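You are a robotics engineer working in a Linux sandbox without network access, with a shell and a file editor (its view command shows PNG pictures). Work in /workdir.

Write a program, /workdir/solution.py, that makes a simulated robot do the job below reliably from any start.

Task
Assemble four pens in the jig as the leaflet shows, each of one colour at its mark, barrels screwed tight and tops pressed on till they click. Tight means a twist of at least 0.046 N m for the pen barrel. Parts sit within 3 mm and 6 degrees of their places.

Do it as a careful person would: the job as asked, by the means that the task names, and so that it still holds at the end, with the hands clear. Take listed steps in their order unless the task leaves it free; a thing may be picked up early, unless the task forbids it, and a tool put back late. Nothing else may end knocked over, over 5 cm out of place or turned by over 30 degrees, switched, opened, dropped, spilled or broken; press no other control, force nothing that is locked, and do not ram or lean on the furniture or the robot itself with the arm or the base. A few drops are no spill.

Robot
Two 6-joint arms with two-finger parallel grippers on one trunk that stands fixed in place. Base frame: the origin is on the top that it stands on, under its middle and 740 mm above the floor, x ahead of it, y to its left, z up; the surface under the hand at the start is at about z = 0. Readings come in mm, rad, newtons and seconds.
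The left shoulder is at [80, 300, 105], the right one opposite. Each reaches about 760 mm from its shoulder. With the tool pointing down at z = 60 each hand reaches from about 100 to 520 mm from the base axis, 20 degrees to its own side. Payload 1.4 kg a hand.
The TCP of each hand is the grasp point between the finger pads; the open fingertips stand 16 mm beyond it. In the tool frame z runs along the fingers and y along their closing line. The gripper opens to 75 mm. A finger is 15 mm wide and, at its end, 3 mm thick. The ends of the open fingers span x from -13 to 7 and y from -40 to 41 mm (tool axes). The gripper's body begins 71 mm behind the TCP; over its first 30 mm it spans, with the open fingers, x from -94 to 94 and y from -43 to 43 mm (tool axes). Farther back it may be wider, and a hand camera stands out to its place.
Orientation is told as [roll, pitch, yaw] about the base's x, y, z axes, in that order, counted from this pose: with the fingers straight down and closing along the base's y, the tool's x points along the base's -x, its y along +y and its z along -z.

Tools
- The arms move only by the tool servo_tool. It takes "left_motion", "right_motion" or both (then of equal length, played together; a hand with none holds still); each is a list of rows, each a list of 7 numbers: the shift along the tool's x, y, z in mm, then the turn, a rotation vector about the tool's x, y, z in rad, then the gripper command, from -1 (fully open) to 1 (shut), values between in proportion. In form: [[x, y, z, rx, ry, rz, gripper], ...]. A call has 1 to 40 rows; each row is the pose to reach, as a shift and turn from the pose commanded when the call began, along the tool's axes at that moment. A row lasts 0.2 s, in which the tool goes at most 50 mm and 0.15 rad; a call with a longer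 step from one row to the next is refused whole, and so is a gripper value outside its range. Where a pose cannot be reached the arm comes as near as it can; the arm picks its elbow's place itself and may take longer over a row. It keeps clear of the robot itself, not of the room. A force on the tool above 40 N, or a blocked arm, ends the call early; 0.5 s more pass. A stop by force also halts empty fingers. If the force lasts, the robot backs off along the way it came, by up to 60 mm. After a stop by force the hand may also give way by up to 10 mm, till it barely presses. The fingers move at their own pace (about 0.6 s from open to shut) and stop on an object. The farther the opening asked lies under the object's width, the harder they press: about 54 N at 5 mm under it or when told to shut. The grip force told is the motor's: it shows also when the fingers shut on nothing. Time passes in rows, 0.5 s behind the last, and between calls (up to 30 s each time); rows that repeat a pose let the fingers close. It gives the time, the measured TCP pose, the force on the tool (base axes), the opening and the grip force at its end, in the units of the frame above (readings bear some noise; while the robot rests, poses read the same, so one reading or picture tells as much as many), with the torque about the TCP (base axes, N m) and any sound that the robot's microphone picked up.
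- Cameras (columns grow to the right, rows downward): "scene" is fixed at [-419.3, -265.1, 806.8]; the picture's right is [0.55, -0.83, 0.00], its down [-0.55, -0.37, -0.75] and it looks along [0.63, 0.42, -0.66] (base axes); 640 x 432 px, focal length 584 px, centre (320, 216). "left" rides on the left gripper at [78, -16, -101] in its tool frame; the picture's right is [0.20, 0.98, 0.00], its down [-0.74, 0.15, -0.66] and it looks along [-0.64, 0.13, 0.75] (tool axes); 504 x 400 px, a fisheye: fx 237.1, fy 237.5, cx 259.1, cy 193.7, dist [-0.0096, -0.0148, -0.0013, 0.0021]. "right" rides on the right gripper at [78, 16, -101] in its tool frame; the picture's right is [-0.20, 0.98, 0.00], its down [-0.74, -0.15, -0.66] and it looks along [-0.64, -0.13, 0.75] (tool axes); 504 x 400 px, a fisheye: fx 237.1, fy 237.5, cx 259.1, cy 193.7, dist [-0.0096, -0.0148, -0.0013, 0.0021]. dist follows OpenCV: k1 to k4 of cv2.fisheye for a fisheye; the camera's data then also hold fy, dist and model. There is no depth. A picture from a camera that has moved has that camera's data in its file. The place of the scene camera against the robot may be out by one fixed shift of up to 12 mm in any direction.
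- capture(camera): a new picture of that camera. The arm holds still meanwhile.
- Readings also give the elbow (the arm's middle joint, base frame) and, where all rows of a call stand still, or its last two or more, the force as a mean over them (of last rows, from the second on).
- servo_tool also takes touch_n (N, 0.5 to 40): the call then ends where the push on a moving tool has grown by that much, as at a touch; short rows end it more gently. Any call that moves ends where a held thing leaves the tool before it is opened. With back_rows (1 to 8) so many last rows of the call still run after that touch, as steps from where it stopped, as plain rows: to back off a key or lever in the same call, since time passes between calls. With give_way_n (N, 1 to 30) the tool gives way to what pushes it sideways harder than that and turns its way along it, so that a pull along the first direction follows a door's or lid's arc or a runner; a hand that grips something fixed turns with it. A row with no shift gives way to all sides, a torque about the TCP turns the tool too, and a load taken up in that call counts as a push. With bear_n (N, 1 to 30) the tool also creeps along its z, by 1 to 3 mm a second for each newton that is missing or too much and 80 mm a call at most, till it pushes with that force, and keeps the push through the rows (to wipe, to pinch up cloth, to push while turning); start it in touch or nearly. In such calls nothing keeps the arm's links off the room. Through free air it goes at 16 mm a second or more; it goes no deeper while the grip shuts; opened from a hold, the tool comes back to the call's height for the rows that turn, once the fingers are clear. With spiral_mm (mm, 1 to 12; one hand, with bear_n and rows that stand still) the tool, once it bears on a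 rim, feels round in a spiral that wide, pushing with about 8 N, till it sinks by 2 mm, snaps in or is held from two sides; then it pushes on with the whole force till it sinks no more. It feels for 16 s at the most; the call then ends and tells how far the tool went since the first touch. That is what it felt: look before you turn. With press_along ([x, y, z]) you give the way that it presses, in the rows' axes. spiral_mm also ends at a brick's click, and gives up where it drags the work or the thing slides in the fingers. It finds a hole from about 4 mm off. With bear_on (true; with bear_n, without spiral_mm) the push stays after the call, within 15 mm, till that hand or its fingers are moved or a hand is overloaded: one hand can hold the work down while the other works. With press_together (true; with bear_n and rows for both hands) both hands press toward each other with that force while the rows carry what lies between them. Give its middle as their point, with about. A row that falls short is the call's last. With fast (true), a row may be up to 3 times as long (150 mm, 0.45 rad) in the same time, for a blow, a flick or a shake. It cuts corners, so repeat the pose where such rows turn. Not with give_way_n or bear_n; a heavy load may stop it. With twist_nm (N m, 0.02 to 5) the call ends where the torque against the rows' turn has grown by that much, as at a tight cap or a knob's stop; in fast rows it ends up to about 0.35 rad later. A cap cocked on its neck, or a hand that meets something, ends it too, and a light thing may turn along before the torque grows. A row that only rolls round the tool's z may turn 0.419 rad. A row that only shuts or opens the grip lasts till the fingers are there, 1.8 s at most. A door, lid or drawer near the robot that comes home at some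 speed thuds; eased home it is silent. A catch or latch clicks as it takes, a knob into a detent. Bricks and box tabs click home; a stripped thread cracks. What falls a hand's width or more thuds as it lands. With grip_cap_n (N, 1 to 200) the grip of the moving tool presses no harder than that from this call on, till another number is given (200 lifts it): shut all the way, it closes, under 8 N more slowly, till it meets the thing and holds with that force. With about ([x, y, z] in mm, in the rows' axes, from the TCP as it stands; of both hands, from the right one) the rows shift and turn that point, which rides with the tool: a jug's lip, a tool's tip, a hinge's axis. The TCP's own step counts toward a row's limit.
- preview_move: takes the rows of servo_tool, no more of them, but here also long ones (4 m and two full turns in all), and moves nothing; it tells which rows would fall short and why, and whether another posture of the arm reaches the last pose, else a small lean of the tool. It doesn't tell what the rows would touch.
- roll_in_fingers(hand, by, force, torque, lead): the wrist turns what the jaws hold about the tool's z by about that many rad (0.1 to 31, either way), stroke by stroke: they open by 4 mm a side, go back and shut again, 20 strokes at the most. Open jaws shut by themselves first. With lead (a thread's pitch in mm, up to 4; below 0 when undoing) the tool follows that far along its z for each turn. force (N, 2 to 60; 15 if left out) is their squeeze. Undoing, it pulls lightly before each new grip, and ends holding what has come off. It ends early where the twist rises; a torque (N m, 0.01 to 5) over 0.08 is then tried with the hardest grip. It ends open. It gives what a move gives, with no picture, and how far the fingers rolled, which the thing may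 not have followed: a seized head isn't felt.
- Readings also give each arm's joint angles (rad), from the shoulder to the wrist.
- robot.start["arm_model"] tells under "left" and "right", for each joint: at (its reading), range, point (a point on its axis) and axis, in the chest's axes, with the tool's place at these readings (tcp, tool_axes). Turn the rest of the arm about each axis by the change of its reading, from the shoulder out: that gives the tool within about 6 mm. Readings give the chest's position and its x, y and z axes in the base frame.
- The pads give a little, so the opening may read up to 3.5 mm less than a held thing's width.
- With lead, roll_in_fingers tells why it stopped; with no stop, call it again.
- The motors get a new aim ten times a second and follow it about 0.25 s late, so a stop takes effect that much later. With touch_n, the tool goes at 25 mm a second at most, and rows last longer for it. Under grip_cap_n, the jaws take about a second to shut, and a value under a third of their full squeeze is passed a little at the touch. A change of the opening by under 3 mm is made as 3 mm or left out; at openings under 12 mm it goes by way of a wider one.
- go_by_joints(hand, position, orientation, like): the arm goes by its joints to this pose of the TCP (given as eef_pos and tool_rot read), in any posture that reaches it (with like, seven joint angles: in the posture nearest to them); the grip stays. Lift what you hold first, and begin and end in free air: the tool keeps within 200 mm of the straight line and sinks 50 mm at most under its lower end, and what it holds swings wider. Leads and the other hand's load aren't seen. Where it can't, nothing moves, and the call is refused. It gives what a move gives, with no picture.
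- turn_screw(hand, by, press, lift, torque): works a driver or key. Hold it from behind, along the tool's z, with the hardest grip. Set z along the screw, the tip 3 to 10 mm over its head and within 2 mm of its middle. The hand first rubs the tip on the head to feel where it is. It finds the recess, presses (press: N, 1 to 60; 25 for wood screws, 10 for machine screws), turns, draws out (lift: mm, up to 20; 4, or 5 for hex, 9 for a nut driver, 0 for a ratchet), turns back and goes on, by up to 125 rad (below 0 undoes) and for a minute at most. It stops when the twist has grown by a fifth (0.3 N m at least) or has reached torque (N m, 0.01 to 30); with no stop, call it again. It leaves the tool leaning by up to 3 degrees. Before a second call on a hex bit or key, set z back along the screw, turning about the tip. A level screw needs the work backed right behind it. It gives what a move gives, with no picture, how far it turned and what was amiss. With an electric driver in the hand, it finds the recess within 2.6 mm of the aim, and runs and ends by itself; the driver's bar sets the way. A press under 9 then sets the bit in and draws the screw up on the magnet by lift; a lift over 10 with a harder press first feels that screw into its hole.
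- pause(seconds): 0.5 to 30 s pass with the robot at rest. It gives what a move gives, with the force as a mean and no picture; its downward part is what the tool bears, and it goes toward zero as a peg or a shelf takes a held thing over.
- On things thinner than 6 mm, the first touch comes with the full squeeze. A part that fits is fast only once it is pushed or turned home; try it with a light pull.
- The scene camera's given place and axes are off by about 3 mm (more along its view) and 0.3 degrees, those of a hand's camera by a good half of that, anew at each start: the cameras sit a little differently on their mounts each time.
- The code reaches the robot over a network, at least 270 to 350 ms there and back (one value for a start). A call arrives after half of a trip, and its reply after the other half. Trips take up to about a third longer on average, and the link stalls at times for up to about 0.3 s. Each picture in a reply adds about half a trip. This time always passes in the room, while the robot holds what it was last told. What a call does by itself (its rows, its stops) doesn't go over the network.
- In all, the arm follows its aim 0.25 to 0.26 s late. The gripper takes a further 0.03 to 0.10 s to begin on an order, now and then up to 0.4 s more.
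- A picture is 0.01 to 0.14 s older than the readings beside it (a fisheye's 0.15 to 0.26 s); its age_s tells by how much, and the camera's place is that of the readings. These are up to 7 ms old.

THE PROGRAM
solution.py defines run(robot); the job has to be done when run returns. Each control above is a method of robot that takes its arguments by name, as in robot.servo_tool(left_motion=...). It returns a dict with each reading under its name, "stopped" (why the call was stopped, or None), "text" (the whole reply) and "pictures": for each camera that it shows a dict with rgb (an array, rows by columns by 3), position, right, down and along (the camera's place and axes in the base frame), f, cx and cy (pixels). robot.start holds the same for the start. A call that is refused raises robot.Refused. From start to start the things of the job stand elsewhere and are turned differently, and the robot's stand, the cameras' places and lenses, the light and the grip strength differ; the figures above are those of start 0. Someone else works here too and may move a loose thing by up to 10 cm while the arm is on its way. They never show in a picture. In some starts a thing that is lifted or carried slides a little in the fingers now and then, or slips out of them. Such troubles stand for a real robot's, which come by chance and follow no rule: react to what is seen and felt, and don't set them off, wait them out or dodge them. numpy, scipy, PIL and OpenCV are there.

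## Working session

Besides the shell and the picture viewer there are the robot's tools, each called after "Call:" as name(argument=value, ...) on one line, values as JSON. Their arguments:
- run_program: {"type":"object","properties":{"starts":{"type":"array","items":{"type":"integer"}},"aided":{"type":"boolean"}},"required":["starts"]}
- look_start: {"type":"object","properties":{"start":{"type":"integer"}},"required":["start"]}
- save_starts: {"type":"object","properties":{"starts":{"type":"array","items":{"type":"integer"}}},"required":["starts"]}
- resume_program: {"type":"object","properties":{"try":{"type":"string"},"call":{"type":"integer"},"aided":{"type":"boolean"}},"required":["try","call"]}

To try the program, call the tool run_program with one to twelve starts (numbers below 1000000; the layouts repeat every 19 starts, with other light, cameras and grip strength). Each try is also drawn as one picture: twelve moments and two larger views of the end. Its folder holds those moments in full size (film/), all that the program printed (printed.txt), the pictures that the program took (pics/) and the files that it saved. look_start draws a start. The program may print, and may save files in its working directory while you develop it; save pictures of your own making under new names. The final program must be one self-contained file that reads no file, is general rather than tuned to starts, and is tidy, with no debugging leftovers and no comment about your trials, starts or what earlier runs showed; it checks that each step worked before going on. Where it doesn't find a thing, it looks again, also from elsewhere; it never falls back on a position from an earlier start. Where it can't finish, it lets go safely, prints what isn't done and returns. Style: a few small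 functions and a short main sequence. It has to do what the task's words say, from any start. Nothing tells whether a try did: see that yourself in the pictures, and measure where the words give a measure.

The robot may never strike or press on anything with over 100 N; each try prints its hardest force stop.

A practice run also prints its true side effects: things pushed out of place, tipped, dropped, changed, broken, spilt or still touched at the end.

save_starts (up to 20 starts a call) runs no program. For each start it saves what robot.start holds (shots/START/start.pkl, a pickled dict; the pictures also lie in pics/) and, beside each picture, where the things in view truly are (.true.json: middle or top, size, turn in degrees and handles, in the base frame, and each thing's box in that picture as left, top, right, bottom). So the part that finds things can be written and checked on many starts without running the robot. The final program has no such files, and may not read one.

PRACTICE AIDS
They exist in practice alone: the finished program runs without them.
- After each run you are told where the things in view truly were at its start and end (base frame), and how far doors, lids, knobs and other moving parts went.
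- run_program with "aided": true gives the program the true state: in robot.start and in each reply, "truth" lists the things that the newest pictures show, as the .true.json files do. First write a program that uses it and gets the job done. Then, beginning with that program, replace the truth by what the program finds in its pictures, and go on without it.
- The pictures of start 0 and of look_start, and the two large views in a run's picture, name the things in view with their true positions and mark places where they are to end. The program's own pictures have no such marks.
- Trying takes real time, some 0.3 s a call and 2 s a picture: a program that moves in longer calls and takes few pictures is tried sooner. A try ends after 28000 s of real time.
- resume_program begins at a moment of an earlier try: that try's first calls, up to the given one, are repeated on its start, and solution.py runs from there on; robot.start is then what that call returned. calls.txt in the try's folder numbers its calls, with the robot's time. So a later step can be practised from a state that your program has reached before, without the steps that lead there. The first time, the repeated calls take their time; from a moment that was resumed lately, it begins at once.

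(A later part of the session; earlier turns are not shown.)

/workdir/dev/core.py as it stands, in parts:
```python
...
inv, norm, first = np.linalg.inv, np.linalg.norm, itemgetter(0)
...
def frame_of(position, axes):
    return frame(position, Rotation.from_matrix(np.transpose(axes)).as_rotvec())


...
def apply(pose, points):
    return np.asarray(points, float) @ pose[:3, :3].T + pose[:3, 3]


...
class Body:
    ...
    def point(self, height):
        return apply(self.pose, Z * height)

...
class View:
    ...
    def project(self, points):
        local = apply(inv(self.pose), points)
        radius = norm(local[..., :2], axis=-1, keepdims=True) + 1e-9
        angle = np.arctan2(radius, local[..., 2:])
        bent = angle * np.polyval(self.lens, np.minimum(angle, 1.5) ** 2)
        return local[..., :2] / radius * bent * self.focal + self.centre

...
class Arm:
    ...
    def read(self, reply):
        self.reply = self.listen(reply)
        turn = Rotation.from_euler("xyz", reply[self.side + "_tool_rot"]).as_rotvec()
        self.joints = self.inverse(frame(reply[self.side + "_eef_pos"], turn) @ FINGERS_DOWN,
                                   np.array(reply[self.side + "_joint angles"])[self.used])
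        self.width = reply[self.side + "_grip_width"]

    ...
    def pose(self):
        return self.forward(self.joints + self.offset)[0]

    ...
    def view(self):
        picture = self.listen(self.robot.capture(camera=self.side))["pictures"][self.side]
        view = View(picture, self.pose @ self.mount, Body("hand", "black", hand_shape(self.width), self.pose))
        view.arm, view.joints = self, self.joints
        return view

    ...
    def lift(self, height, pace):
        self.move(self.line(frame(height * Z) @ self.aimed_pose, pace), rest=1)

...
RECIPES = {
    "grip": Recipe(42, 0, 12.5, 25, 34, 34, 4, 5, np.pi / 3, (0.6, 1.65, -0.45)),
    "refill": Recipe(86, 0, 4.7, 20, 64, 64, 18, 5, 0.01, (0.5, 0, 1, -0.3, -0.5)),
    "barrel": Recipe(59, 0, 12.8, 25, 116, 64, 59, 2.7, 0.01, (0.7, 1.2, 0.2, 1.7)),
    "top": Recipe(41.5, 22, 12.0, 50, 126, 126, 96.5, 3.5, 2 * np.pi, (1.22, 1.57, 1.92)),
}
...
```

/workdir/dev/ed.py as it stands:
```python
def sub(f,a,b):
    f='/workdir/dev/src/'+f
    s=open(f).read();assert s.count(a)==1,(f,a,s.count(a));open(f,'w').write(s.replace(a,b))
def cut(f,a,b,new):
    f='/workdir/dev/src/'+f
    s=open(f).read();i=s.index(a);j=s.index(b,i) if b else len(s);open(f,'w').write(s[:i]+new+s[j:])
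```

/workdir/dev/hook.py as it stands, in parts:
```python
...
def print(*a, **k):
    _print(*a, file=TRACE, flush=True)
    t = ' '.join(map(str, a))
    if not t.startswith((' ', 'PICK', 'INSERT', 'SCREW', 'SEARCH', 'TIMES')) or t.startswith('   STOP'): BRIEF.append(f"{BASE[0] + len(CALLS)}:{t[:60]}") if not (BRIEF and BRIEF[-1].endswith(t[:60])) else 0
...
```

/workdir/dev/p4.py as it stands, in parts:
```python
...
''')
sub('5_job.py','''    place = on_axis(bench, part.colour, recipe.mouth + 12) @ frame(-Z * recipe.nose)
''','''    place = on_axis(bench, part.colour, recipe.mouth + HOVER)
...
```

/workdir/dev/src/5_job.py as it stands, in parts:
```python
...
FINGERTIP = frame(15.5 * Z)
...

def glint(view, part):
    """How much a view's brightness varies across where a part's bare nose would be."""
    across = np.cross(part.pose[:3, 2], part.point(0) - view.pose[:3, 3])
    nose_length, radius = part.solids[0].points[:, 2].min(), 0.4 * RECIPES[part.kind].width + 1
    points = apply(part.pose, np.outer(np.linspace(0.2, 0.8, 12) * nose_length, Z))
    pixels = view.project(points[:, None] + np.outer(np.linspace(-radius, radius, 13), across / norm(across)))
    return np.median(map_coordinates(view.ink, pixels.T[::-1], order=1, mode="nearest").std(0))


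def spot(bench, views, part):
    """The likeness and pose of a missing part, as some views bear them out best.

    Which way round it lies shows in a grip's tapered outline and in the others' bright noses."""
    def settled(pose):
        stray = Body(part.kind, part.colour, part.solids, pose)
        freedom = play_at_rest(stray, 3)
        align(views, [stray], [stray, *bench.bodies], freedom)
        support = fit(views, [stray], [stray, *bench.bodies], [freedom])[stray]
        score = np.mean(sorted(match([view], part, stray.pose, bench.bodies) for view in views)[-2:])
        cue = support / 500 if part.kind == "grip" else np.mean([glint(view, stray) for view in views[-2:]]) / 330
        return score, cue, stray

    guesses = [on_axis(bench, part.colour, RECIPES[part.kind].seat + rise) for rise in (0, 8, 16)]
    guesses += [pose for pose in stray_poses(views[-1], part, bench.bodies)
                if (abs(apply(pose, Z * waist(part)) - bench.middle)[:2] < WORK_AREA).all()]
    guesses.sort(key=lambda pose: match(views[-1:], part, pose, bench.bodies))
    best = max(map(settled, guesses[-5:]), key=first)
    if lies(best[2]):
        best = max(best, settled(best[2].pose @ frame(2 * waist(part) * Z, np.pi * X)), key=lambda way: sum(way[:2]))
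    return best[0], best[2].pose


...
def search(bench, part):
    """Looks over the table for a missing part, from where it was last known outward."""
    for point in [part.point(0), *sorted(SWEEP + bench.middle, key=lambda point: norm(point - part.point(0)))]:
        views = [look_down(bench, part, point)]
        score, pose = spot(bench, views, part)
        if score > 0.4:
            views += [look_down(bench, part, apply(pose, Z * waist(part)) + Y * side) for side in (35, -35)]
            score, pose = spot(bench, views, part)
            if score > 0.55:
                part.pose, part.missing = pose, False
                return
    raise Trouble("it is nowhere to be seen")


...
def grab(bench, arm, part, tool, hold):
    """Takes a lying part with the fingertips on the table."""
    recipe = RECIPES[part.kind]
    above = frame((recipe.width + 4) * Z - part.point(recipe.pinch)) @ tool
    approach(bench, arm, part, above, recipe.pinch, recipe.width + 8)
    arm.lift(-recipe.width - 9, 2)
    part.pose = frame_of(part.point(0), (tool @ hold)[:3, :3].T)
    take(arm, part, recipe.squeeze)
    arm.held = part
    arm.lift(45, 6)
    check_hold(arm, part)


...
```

View /tmp/a.png

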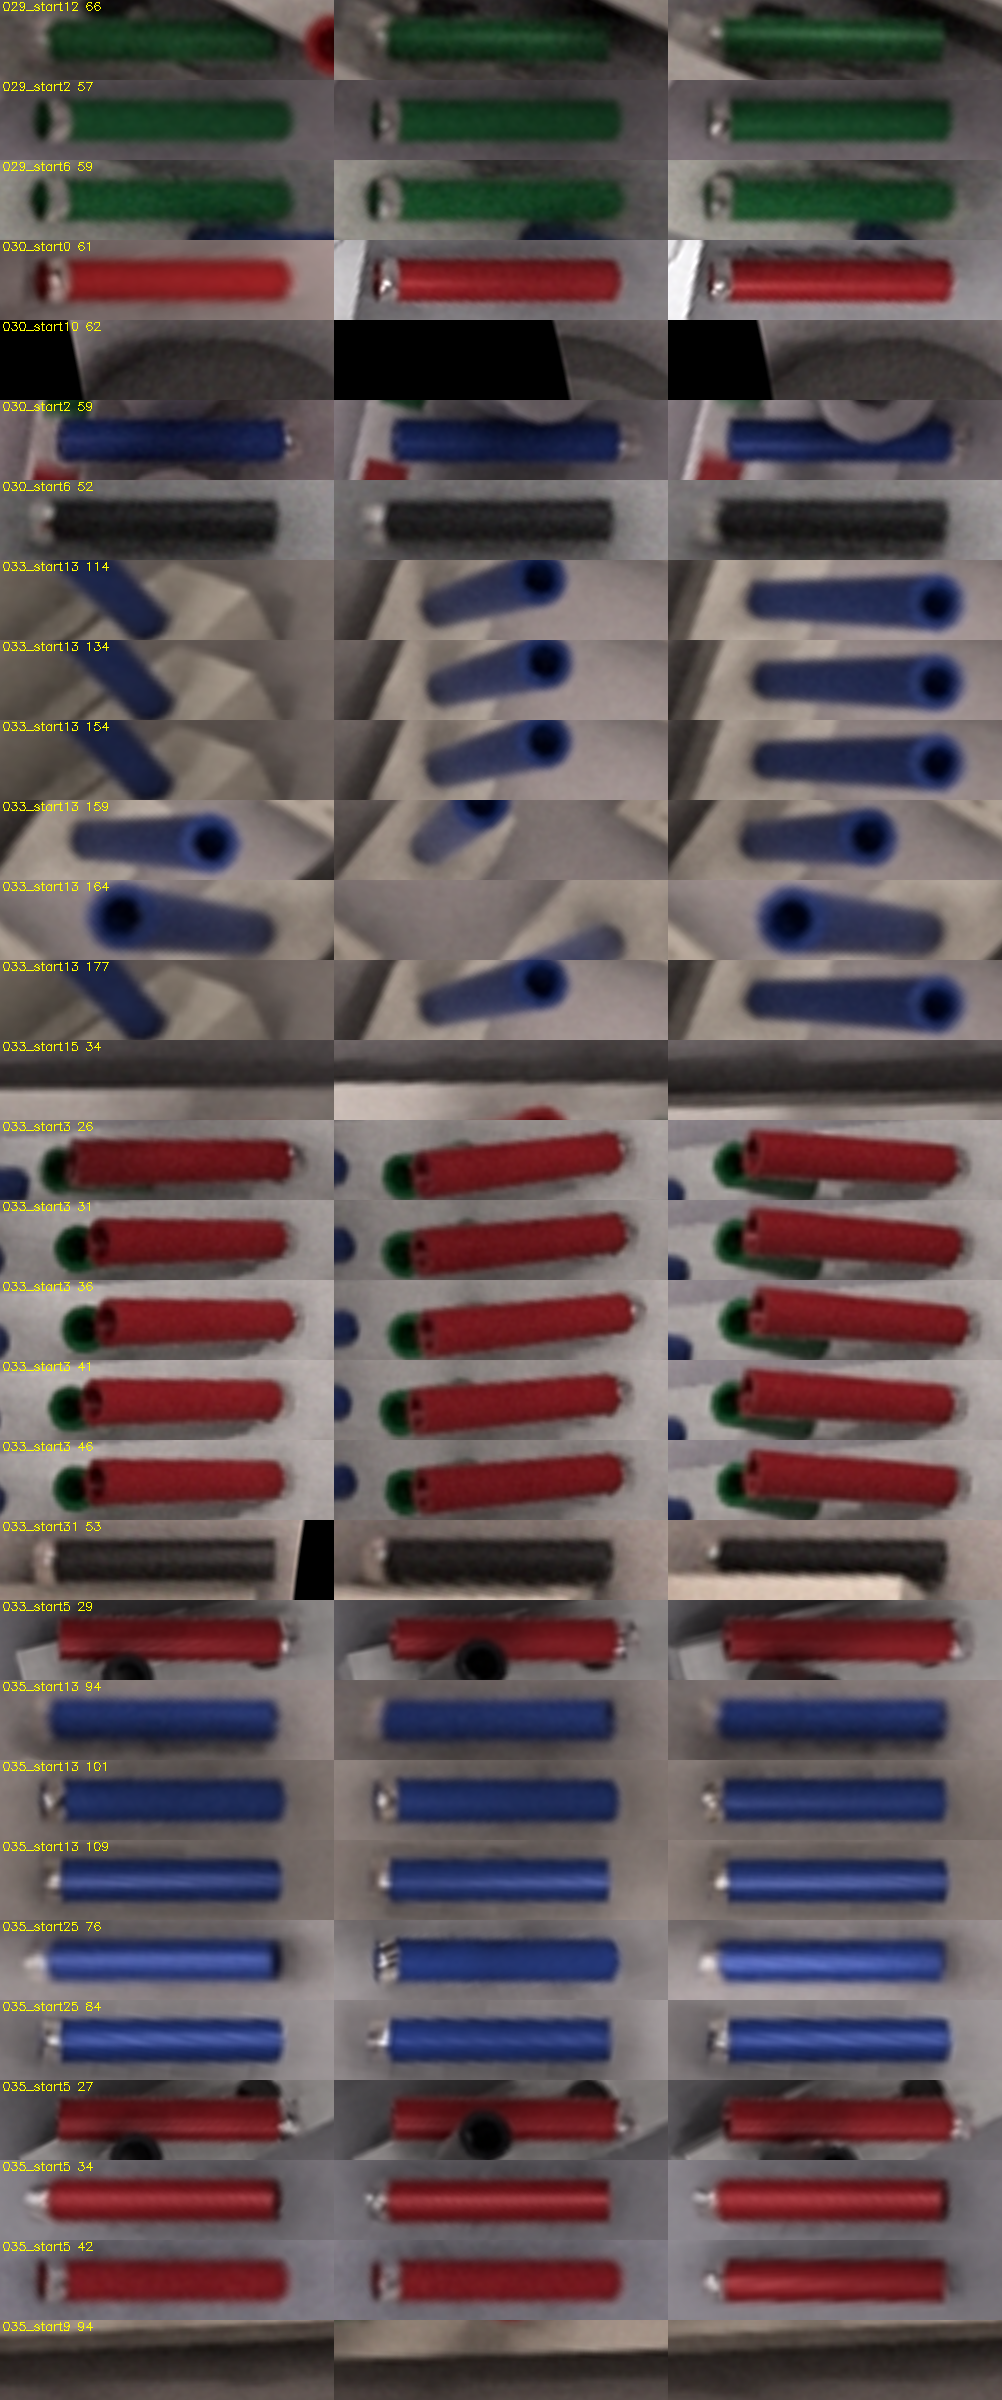

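```bash
cd /workdir/dev; cat > fl18.py <<'E'
from fl17 import *
skip=('030_start10 62','033_start13 1','033_start15','033_start3 ','035_start9 94')
Bs=('030_start2 59','033_start5 29','035_start5 27','029_start6 28','033_start13 26','035_start22 24','035_start9 19')
DD=[d for d in D if not d[0].startswith(skip)]
def cue(view, part, extra, dark, agg, lo=0.25, hi=0.85):
    across = np.cross(part.pose[:3, 2], part.point(0) - view.pose[:3, 3])
    nose_length, radius = part.solids[0].points[:, 2].min(), RECIPES[part.kind].width / 2 + extra
    points = apply(part.pose, np.outer(np.linspace(lo, hi, 15) * nose_length, Z))
    pixels = view.project(points[:, None] + np.outer(np.linspace(-radius, radius, 13), across / norm(across)))
    ink = map_coordinates(view.ink, pixels.T[::-1], order=1, mode="nearest")
    flanks = ink[[0, -1]]
    return agg(ink.max(0) - flanks.max(0) + dark*(flanks.min(0) - ink.min(0)))
for extra in (0,0.8,1.5,2.5):
  for dark in (0,0.3):
    for an,agg in (('med',np.median),('mean',np.mean)):
      for vn,va in (('med',np.median),('mean',np.mean)):
        M=[]
        for s,b,part,views,A,B,T in DD:
            a,c=[va([cue(v,r[2],extra,dark,agg) for v in views]) for r in ((B,A) if s in Bs else (A,B))]
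            M.append(((a-c)/(a+c+1),s,part.kind[0]))
        M.sort()
        print(extra,dark,an,vn,sum(m[0]<=0 for m in M),len(M),[(round(float(m[0]),2),m[1][1:3]+m[1][9:],m[2]) for m in M[:4]])
E
python3 fl18.py
```

```text
0 0 med med 23 44 [(-0.72, '302 59', 'b'), (-0.04, '3525 37', 'r'), (-0.0, '3525 29', 'r'), (0.0, '2910 34', 'r')]
0 0 med mean 10 44 [(-0.85, '302 59', 'b'), (-0.19, '3522 24', 'r'), (-0.1, '3516 51', 'r'), (-0.03, '294 39', 'r')]
0 0 mean med 9 44 [(-0.39, '32508 3', 'r'), (-0.31, '3516 51', 'r'), (-0.3, '3010 41', 'r'), (-0.27, '294 39', 'r')]
0 0 mean mean 9 44 [(-0.45, '294 39', 'r'), (-0.32, '3522 24', 'r'), (-0.25, '3010 41', 'r'), (-0.24, '3516 51', 'r')]
0 0.3 med med 3 44 [(-0.33, '355 42', 'b'), (-0.17, '32508 3', 'r'), (-0.16, '3525 76', 'b'), (0.02, '296 59', 'b')]
0 0.3 med mean 1 44 [(-0.02, '355 42', 'b'), (0.04, '32508 3', 'r'), (0.05, '302 59', 'b'), (0.06, '296 59', 'b')]
0 0.3 mean med 2 44 [(-0.2, '355 42', 'b'), (-0.06, '3525 76', 'b'), (0.04, '296 59', 'b'), (0.05, '3010 41', 'r')]
0 0.3 mean mean 1 44 [(-0.06, '294 39', 'r'), (0.02, '3010 41', 'r'), (0.04, '32508 3', 'r'), (0.09, '296 59', 'b')]
0.8 0 med med 22 44 [(-0.6, '302 59', 'b'), (-0.11, '32508 3', 'r'), (-0.1, '3525 37', 'r'), (0.0, '2910 34', 'r')]
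0.8 0 med mean 11 44 [(-0.9, '302 59', 'b'), (-0.34, '3522 24', 'r'), (-0.14, '294 39', 'r'), (-0.14, '3516 51', 'r')]
0.8 0 mean med 11 44 [(-0.44, '32508 3', 'r'), (-0.44, '3010 41', 'r'), (-0.42, '2910 34', 'r'), (-0.41, '294 39', 'r')]
0.8 0 mean mean 9 44 [(-0.57, '294 39', 'r'), (-0.48, '302 59', 'b'), (-0.4, '3522 24', 'r'), (-0.31, '3010 41', 'r')]
0.8 0.3 med med 3 44 [(-0.23, '355 42', 'b'), (-0.21, '3525 76', 'b'), (-0.01, '296 59', 'b'), (0.18, '292 57', 'b')]
0.8 0.3 med mean 3 44 [(-0.1, '355 42', 'b'), (-0.09, '296 59', 'b'), (-0.08, '302 59', 'b'), (0.15, '3525 76', 'b')]
0.8 0.3 mean med 2 44 [(-0.16, '355 42', 'b'), (-0.1, '3525 76', 'b'), (0.03, '296 59', 'b'), (0.12, '294 39', 'r')]
0.8 0.3 mean mean 3 44 [(-0.05, '296 59', 'b'), (-0.03, '3010 41', 'r'), (-0.02, '302 59', 'b'), (0.03, '294 39', 'r')]
1.5 0 med med 24 44 [(-0.66, '302 59', 'b'), (-0.27, '32508 3', 'r'), (-0.21, '3516 51', 'r'), (-0.09, '3525 37', 'r')]
1.5 0 med mean 13 44 [(-0.89, '302 59', 'b'), (-0.38, '3522 24', 'r'), (-0.34, '2910 34', 'r'), (-0.2, '3516 51', 'r')]
1.5 0 mean med 12 44 [(-0.74, '294 39', 'r'), (-0.62, '2910 34', 'r'), (-0.52, '32508 3', 'r'), (-0.48, '3010 41', 'r')]
1.5 0 mean mean 10 44 [(-0.68, '294 39', 'r'), (-0.6, '302 59', 'b'), (-0.45, '3522 24', 'r'), (-0.43, '3010 41', 'r')]
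1.5 0.3 med med 3 44 [(-0.26, '355 42', 'b'), (-0.17, '3525 76', 'b'), (-0.02, '296 59', 'b'), (0.09, '294 39', 'r')]
1.5 0.3 med mean 3 44 [(-0.2, '302 59', 'b'), (-0.16, '355 42', 'b'), (-0.15, '296 59', 'b'), (0.13, '3525 76', 'b')]
1.5 0.3 mean med 4 44 [(-0.15, '3525 76', 'b'), (-0.15, '355 42', 'b'), (-0.08, '296 59', 'b'), (-0.02, '294 39', 'r')]
1.5 0.3 mean mean 4 44 [(-0.14, '302 59', 'b'), (-0.14, '3010 41', 'r'), (-0.12, '296 59', 'b'), (-0.02, '355 42', 'b')]
2.5 0 med med 23 44 [(-0.82, '302 59', 'b'), (-0.47, '32508 3', 'r'), (-0.47, '3516 40', 'r'), (-0.17, '3325 46', 'r')]
2.5 0 med mean 14 44 [(-0.88, '302 59', 'b'), (-0.5, '2910 34', 'r'), (-0.37, '3522 24', 'r'), (-0.3, '294 39', 'r')]
2.5 0 mean med 14 44 [(-0.78, '2910 34', 'r'), (-0.76, '294 39', 'r'), (-0.72, '3010 41', 'r'), (-0.55, '32508 3', 'r')]
2.5 0 mean mean 12 44 [(-0.76, '294 39', 'r'), (-0.69, '302 59', 'b'), (-0.63, '3010 41', 'r'), (-0.59, '2910 34', 'r')]
2.5 0.3 med med 3 44 [(-0.31, '355 42', 'b'), (-0.17, '3525 76', 'b'), (-0.01, '32508 3', 'r'), (0.08, '3010 41', 'r')]
2.5 0.3 med mean 4 44 [(-0.31, '302 59', 'b'), (-0.22, '355 42', 'b'), (-0.21, '3010 41', 'r'), (-0.05, '296 59', 'b')]
2.5 0.3 mean med 4 44 [(-0.2, '355 42', 'b'), (-0.16, '3010 41', 'r'), (-0.15, '3525 76', 'b'), (-0.08, '294 39', 'r')]
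2.5 0.3 mean mean 5 44 [(-0.35, '3010 41', 'r'), (-0.29, '302 59', 'b'), (-0.12, '306 30', 'r'), (-0.09, '355 42', 'b')]
```

```bash
cd /workdir/dev; python3 - <<'E'
exec(open('fl18.py').read().split('for extra in')[0])
for kind,darks in (('refill',(1,3)),('barrel',(0,0.1))):
 for extra in (0,0.8,1.5):
  for dark in darks:
    for an,agg in (('med',np.median),):
      for vn,va in (('med',np.median),('mean',np.mean)):
        M=[]
        for s,b,part,views,A,B,T in DD:
            if part.kind!=kind: continue
            a,c=[va([cue(v,r[2],extra,dark,agg) for v in views]) for r in ((B,A) if s in Bs else (A,B))]
            M.append(((a-c)/(a+c+1),s))
        M.sort()
        print(kind,extra,dark,an,vn,sum(m[0]<=0 for m in M),len(M),[(round(float(m[0]),2),m[1][1:3]+m[1][9:]) for m in M[:3]])
E
cd /workdir; for s in 16 13; do n=$(grep -n "refill: it is not in the fingers" runs/035_start$s/trace.txt | head -1 | cut -d: -f1); sed -n "$((n-10)),$((n+34))p" runs/035_start$s/trace.txt | grep -v "settle\|truth \|grip (36" | sed 's/off \[[^]]*\]//; s/foot.*sock//' | cut -c1-170; echo; done
```

```text
refill 0 1 med med 1 28 [(-0.02, '32508 3'), (0.14, '3513 47'), (0.16, '3313 26')]
refill 0 1 med mean 1 28 [(-0.02, '32508 3'), (0.29, '3313 26'), (0.43, '3513 47')]
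refill 0 3 med med 0 28 [(0.16, '3313 26'), (0.25, '292 30'), (0.29, '32508 3')]
refill 0 3 med mean 0 28 [(0.07, '32508 3'), (0.23, '359 19'), (0.36, '292 30')]
refill 0.8 1 med med 0 28 [(0.34, '32508 3'), (0.35, '359 19'), (0.35, '306 30')]
refill 0.8 1 med mean 0 28 [(0.3, '32508 3'), (0.31, '359 19'), (0.39, '3010 41')]
refill 0.8 3 med med 1 28 [(-0.16, '359 19'), (0.15, '306 30'), (0.27, '292 30')]
refill 0.8 3 med mean 1 28 [(-0.17, '359 19'), (0.45, '294 39'), (0.46, '292 30')]
refill 1.5 1 med med 0 28 [(0.19, '306 30'), (0.21, '359 19'), (0.26, '3010 41')]
refill 1.5 1 med mean 0 28 [(0.13, '359 19'), (0.25, '3010 41'), (0.31, '294 39')]
refill 1.5 3 med med 1 28 [(-0.31, '359 19'), (0.17, '306 30'), (0.24, '292 30')]
refill 1.5 3 med mean 1 28 [(-0.37, '359 19'), (0.36, '292 30'), (0.4, '3010 41')]
barrel 0 0 med med 7 16 [(-0.72, '302 59'), (0.0, '2912 66'), (0.0, '306 52')]
barrel 0 0 med mean 2 16 [(-0.85, '302 59'), (0.0, '3513 94'), (0.83, '335 29')]
barrel 0 0.1 med med 2 16 [(-0.15, '3525 76'), (-0.13, '302 59'), (0.13, '355 42')]
barrel 0 0.1 med mean 1 16 [(-0.4, '302 59'), (0.32, '3513 94'), (0.37, '296 59')]
barrel 0.8 0 med med 7 16 [(-0.6, '302 59'), (0.0, '306 52'), (0.0, '335 29')]
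barrel 0.8 0 med mean 2 16 [(-0.9, '302 59'), (0.0, '3513 94'), (0.58, '335 29')]
barrel 0.8 0.1 med med 1 16 [(-0.17, '3525 76'), (0.15, '355 42'), (0.28, '302 59')]
barrel 0.8 0.1 med mean 1 16 [(-0.5, '302 59'), (0.24, '296 59'), (0.29, '355 42')]
barrel 1.5 0 med med 9 16 [(-0.66, '302 59'), (0.0, '2912 66'), (0.0, '306 52')]
barrel 1.5 0 med mean 3 16 [(-0.89, '302 59'), (0.0, '335 29'), (0.0, '3513 94')]
barrel 1.5 0.1 med med 1 16 [(-0.16, '3525 76'), (0.17, '355 42'), (0.2, '296 59')]
barrel 1.5 0.1 med mean 1 16 [(-0.56, '302 59'), (0.11, '296 59'), (0.24, '355 42')]
  spot 1 0.57 [271.3  64.5  82.2] dir 118 tilt 1
  look 50 call 181 sup 0/822 miss [-163.44  -65.56  125.1 ]   TRUE ([375.0, 2.0, 3.0], -161.0, 90, [-1.0, 6.0])
  look 51 call 184 sup 0/717 miss [-129.69   11.76  132.54]   TRUE ([375.0, 2.0, 3.0], -161.0, 90, [-1.0, 6.0])
  spot 3 0.84 [374.3   6.5   5.3] dir -69 tilt 93
  GRAB right 57.0 [71.88  0.   62.72] [374.3   6.5   5.3] dir -69 tilt 93
  look 52 call 189 sup 31/233 miss [-25.54   5.19  41.31]   TRUE ([375.0, 2.0, 3.0], -161.0, 90, [-1.0, 6.0])
  look 53 call 191 sup 64/236 miss [-3.69  0.49 14.92]   TRUE ([375.0, 2.0, 3.0], -161.0, 90, [-1.0, 6.0])
    lift -13.7 [389.92 -28.21   5.24] [1.8  0.73 6.52] [-4.5, -0.8, 0.8]
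    grip (0, 20) 0.0 10.4
black refill: it is not in the fingers
    lift 30 [388.43 -27.09  29.94] [0.56 1.79 1.12] [1.0, 0.0, -1.0]
PICK_UP black refill call 201 robot 549.8 real 487
  GRAB right 57.0 [71.88  0.   62.72] [376.7   7.5   4.8] dir -69 tilt 93
  look 55 call 204 sup 49/246 miss [-25.31   1.91  45.71]   TRUE ([376.0, 4.0, 3.0], 20.0, 90, [-1.0, 6.0])
  look 56 call 206 sup 63/236 miss [-4.75  0.85 14.28]   TRUE ([376.0, 4.0, 3.0], 20.0, 90, [-1.0, 6.0])
    lift -13.7 [391.41 -25.7    5.01] [2.09 1.17 7.36] [-3.1, -0.6, 1.2]
    grip (0, 20) 0.0 34.4
black refill: it is not in the fingers
    lift 30 [390.02 -25.09  29.28] [1.02 1.75 1.53] [2.9, 1.2, -0.6]
PICK_UP black refill call 215 robot 588.3 real 506
  GRAB right 57.0 [71.88  0.   62.72] [376.4   8.5   4.6] dir -69 tilt 93
  look 58 call 218 sup 48/251 miss [-27.25   3.25  46.36]   TRUE ([378.0, 5.0, 3.0], 22.0, 90, [-1.0, 6.0])
  look 59 call 220 sup 63/231 miss [-5.19 -0.35 17.33]   TRUE ([378.0, 5.0, 3.0], 22.0, 90, [-1.0, 6.0])
    lift -13.7 [393.08 -25.1    5.78] [1.74 0.77 7.55] [-5.8, -0.7, 1.2]
    grip (0, 20) 0.0 31.4
black refill: it is not in the fingers
    lift 30 [391.25 -25.14  27.02] [ 0.19  0.75 -1.27] [-0.5, 0.4, -1.5]
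PICK_UP black refill call 229 robot 627.2 real 525
  GRAB right 57.0 [71.88  0.   62.72] [377.    9.2   4.5] dir -69 tilt 93
  look 61 call 232 sup 0/201 miss [-27.26   1.86  44.81]   TRUE ([387.0, 9.0, 3.0], -157.0, 90, [-1.0, 6.0])

  spot 3 0.74 [352.9 367.   12.7] dir 179 tilt 91
PICK_UP red refill call 180 robot None real 430
  GRAB left 90.0 [-60.2   0.   13.2] [352.9 367.   12.7] dir 179 tilt 91
  look 48 call 184 sup 61/165 miss [18.41  9.23 52.58]   TRUE ([356.0, 371.0, 3.0], -90.0, 90, [-1.0, 6.0])
  look 49 call 186 sup 56/137 miss [17.8   3.09 13.54]   TRUE ([356.0, 371.0, 3.0], -90.0, 90, [-1.0, 6.0])
  look 50 call 188 sup 58/129 miss [26.43  0.58 13.59]   TRUE ([356.0, 371.0, 3.0], -90.0, 90, [-1.0, 6.0])
    lift -13.7 [341.1  366.05   5.02] [-0.24 -0.45  1.82] [-2.6, -0.4, -0.9]
    grip (0, 20) 0.0 0.1
red refill: it is not in the fingers
    lift 30 [342.81 367.2   33.46] [1.44 0.67 0.26] [-1.5, -0.1, -1.4]
PICK_UP red refill call 199 robot 545.2 real 452
  GRAB left 90.0 [-60.2   0.   13.2] [351.9 366.4  11.9] dir 179 tilt 91
  look 52 call 202 sup 60/169 miss [24.55 -3.5  52.21]   TRUE ([356.0, 371.0, 3.0], -90.0, 90, [-1.0, 6.0])
  look 53 call 204 sup 56/126 miss [26.39  1.65 13.93]   TRUE ([356.0, 371.0, 3.0], -90.0, 90, [-1.0, 6.0])
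  look 54 call 206 sup 58/134 miss [26.39 -0.3  15.66]   TRUE ([356.0, 371.0, 3.0], -90.0, 90, [-1.0, 6.0])
    lift -13.7 [339.44 367.77   6.24] [-0.44  0.08  0.63] [-1.5, -0.8, -0.8]
    grip (0, 20) 0.0 31.9
red refill: it is not in the fingers
    lift 30 [340.46 367.98  34.61] [ 0.61  0.29 -1.  ] [0.8, 0.5, -0.9]
PICK_UP red refill call 215 robot 585.2 real 473
  GRAB left 90.0 [-60.2   0.   13.2] [351.7 366.8  11.5] dir 179 tilt 91
  look 56 call 218 sup 60/165 miss [24.02 -2.15 51.49]   TRUE ([356.0, 371.0, 3.0], -90.0, 90, [-1.0, 6.0])
  look 57 call 220 sup 56/131 miss [24.33  1.79 14.52]   TRUE ([356.0, 371.0, 3.0], -90.0, 90, [-1.0, 6.0])
  look 58 call 222 sup 57/131 miss [25.68 -0.05 12.28]   TRUE ([356.0, 371.0, 3.0], -90.0, 90, [-1.0, 6.0])
    lift -13.7 [341.04 366.69   4.97] [ 0.16 -0.37  1.42] [-3.0, -0.1, -0.7]
    grip (0, 20) 0.0 31.5
red refill: it is not in the fingers
```

```bash
cd /workdir/dev; python3 - <<'E'
from ed import *
cut('5_job.py','def glint(view, part):','def spot(','''def glint(view, part):
    """How far a part's bare nose stands out in a view: brighter than both its sides, or, a refill's, darker."""
    across = np.cross(part.pose[:3, 2], part.point(0) - view.pose[:3, 3])
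    nose_length, radius = part.solids[0].points[:, 2].min(), RECIPES[part.kind].width / 2 + 0.8
    points = apply(part.pose, np.outer(np.linspace(0.25, 0.85, 15) * nose_length, Z))
    pixels = view.project(points[:, None] + np.outer(np.linspace(-radius, radius, 13), across / norm(across)))
    ink = map_coordinates(view.ink, pixels.T[::-1], order=1, mode="nearest")
    brighter, darker = ink.max(0) - ink[[0, -1]].max(0), ink[[0, -1]].min(0) - ink.min(0)
    return np.median(brighter + darker * (1 if part.kind == "refill" else 0.1))


''')
sub('5_job.py','''        cue = support / 500 if part.kind == "grip" else np.mean([glint(view, stray) for view in views[-2:]]) / 330
''','''        cue = score + support / 500 if part.kind == "grip" else sum(glint(view, stray) for view in views)
''')
sub('5_job.py','''key=lambda way: sum(way[:2]))''','''key=itemgetter(1))''')
sub('5_job.py',"the others' bright noses","the others' bare noses")
sub('5_job.py','''    arm.lift(-recipe.width - 9, 2)
    part.pose = frame_of(part.point(0), (tool @ hold)[:3, :3].T)
''','''    arm.lift(-recipe.width - 16, 2)
    height = (tool @ hold + (arm.pose - tool) @ FINGERTIP)[2, 3]
    part.pose = frame_of((*part.point(0)[:2], height), (tool @ hold)[:3, :3].T)
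''')
sub('5_job.py','''                part.pose, part.missing = pose, False
                return
''','''                part.pose, part.missing = pose, False
                print(f"{part}: found again" + "; which way its clip points is not known" * (part.kind == "top"))
                return
''')
E
python3 build.py hook.py exp_fall.py; sed -n 40,60p exp_fall.py
```

```text
    kinds = ['grip', 'refill', 'barrel']
    for n, kind in enumerate(kinds):
        for k in kinds[:n]:
            if bench.part(k, colours[0]) not in bench.pens[colours[0]]: persist(add, bench, bench.part(k, colours[0]))
        part = bench.part(kind, colours[0]); TO_DROP.append(part)
        ok = persist(add, bench, part)
        print('OK' if ok else 'FAILED', part)
        if not ok: colours.pop(0)
    for arm in bench.arms:
        arm.opening = OPEN; bench.park(arm)
_run = experiment
```

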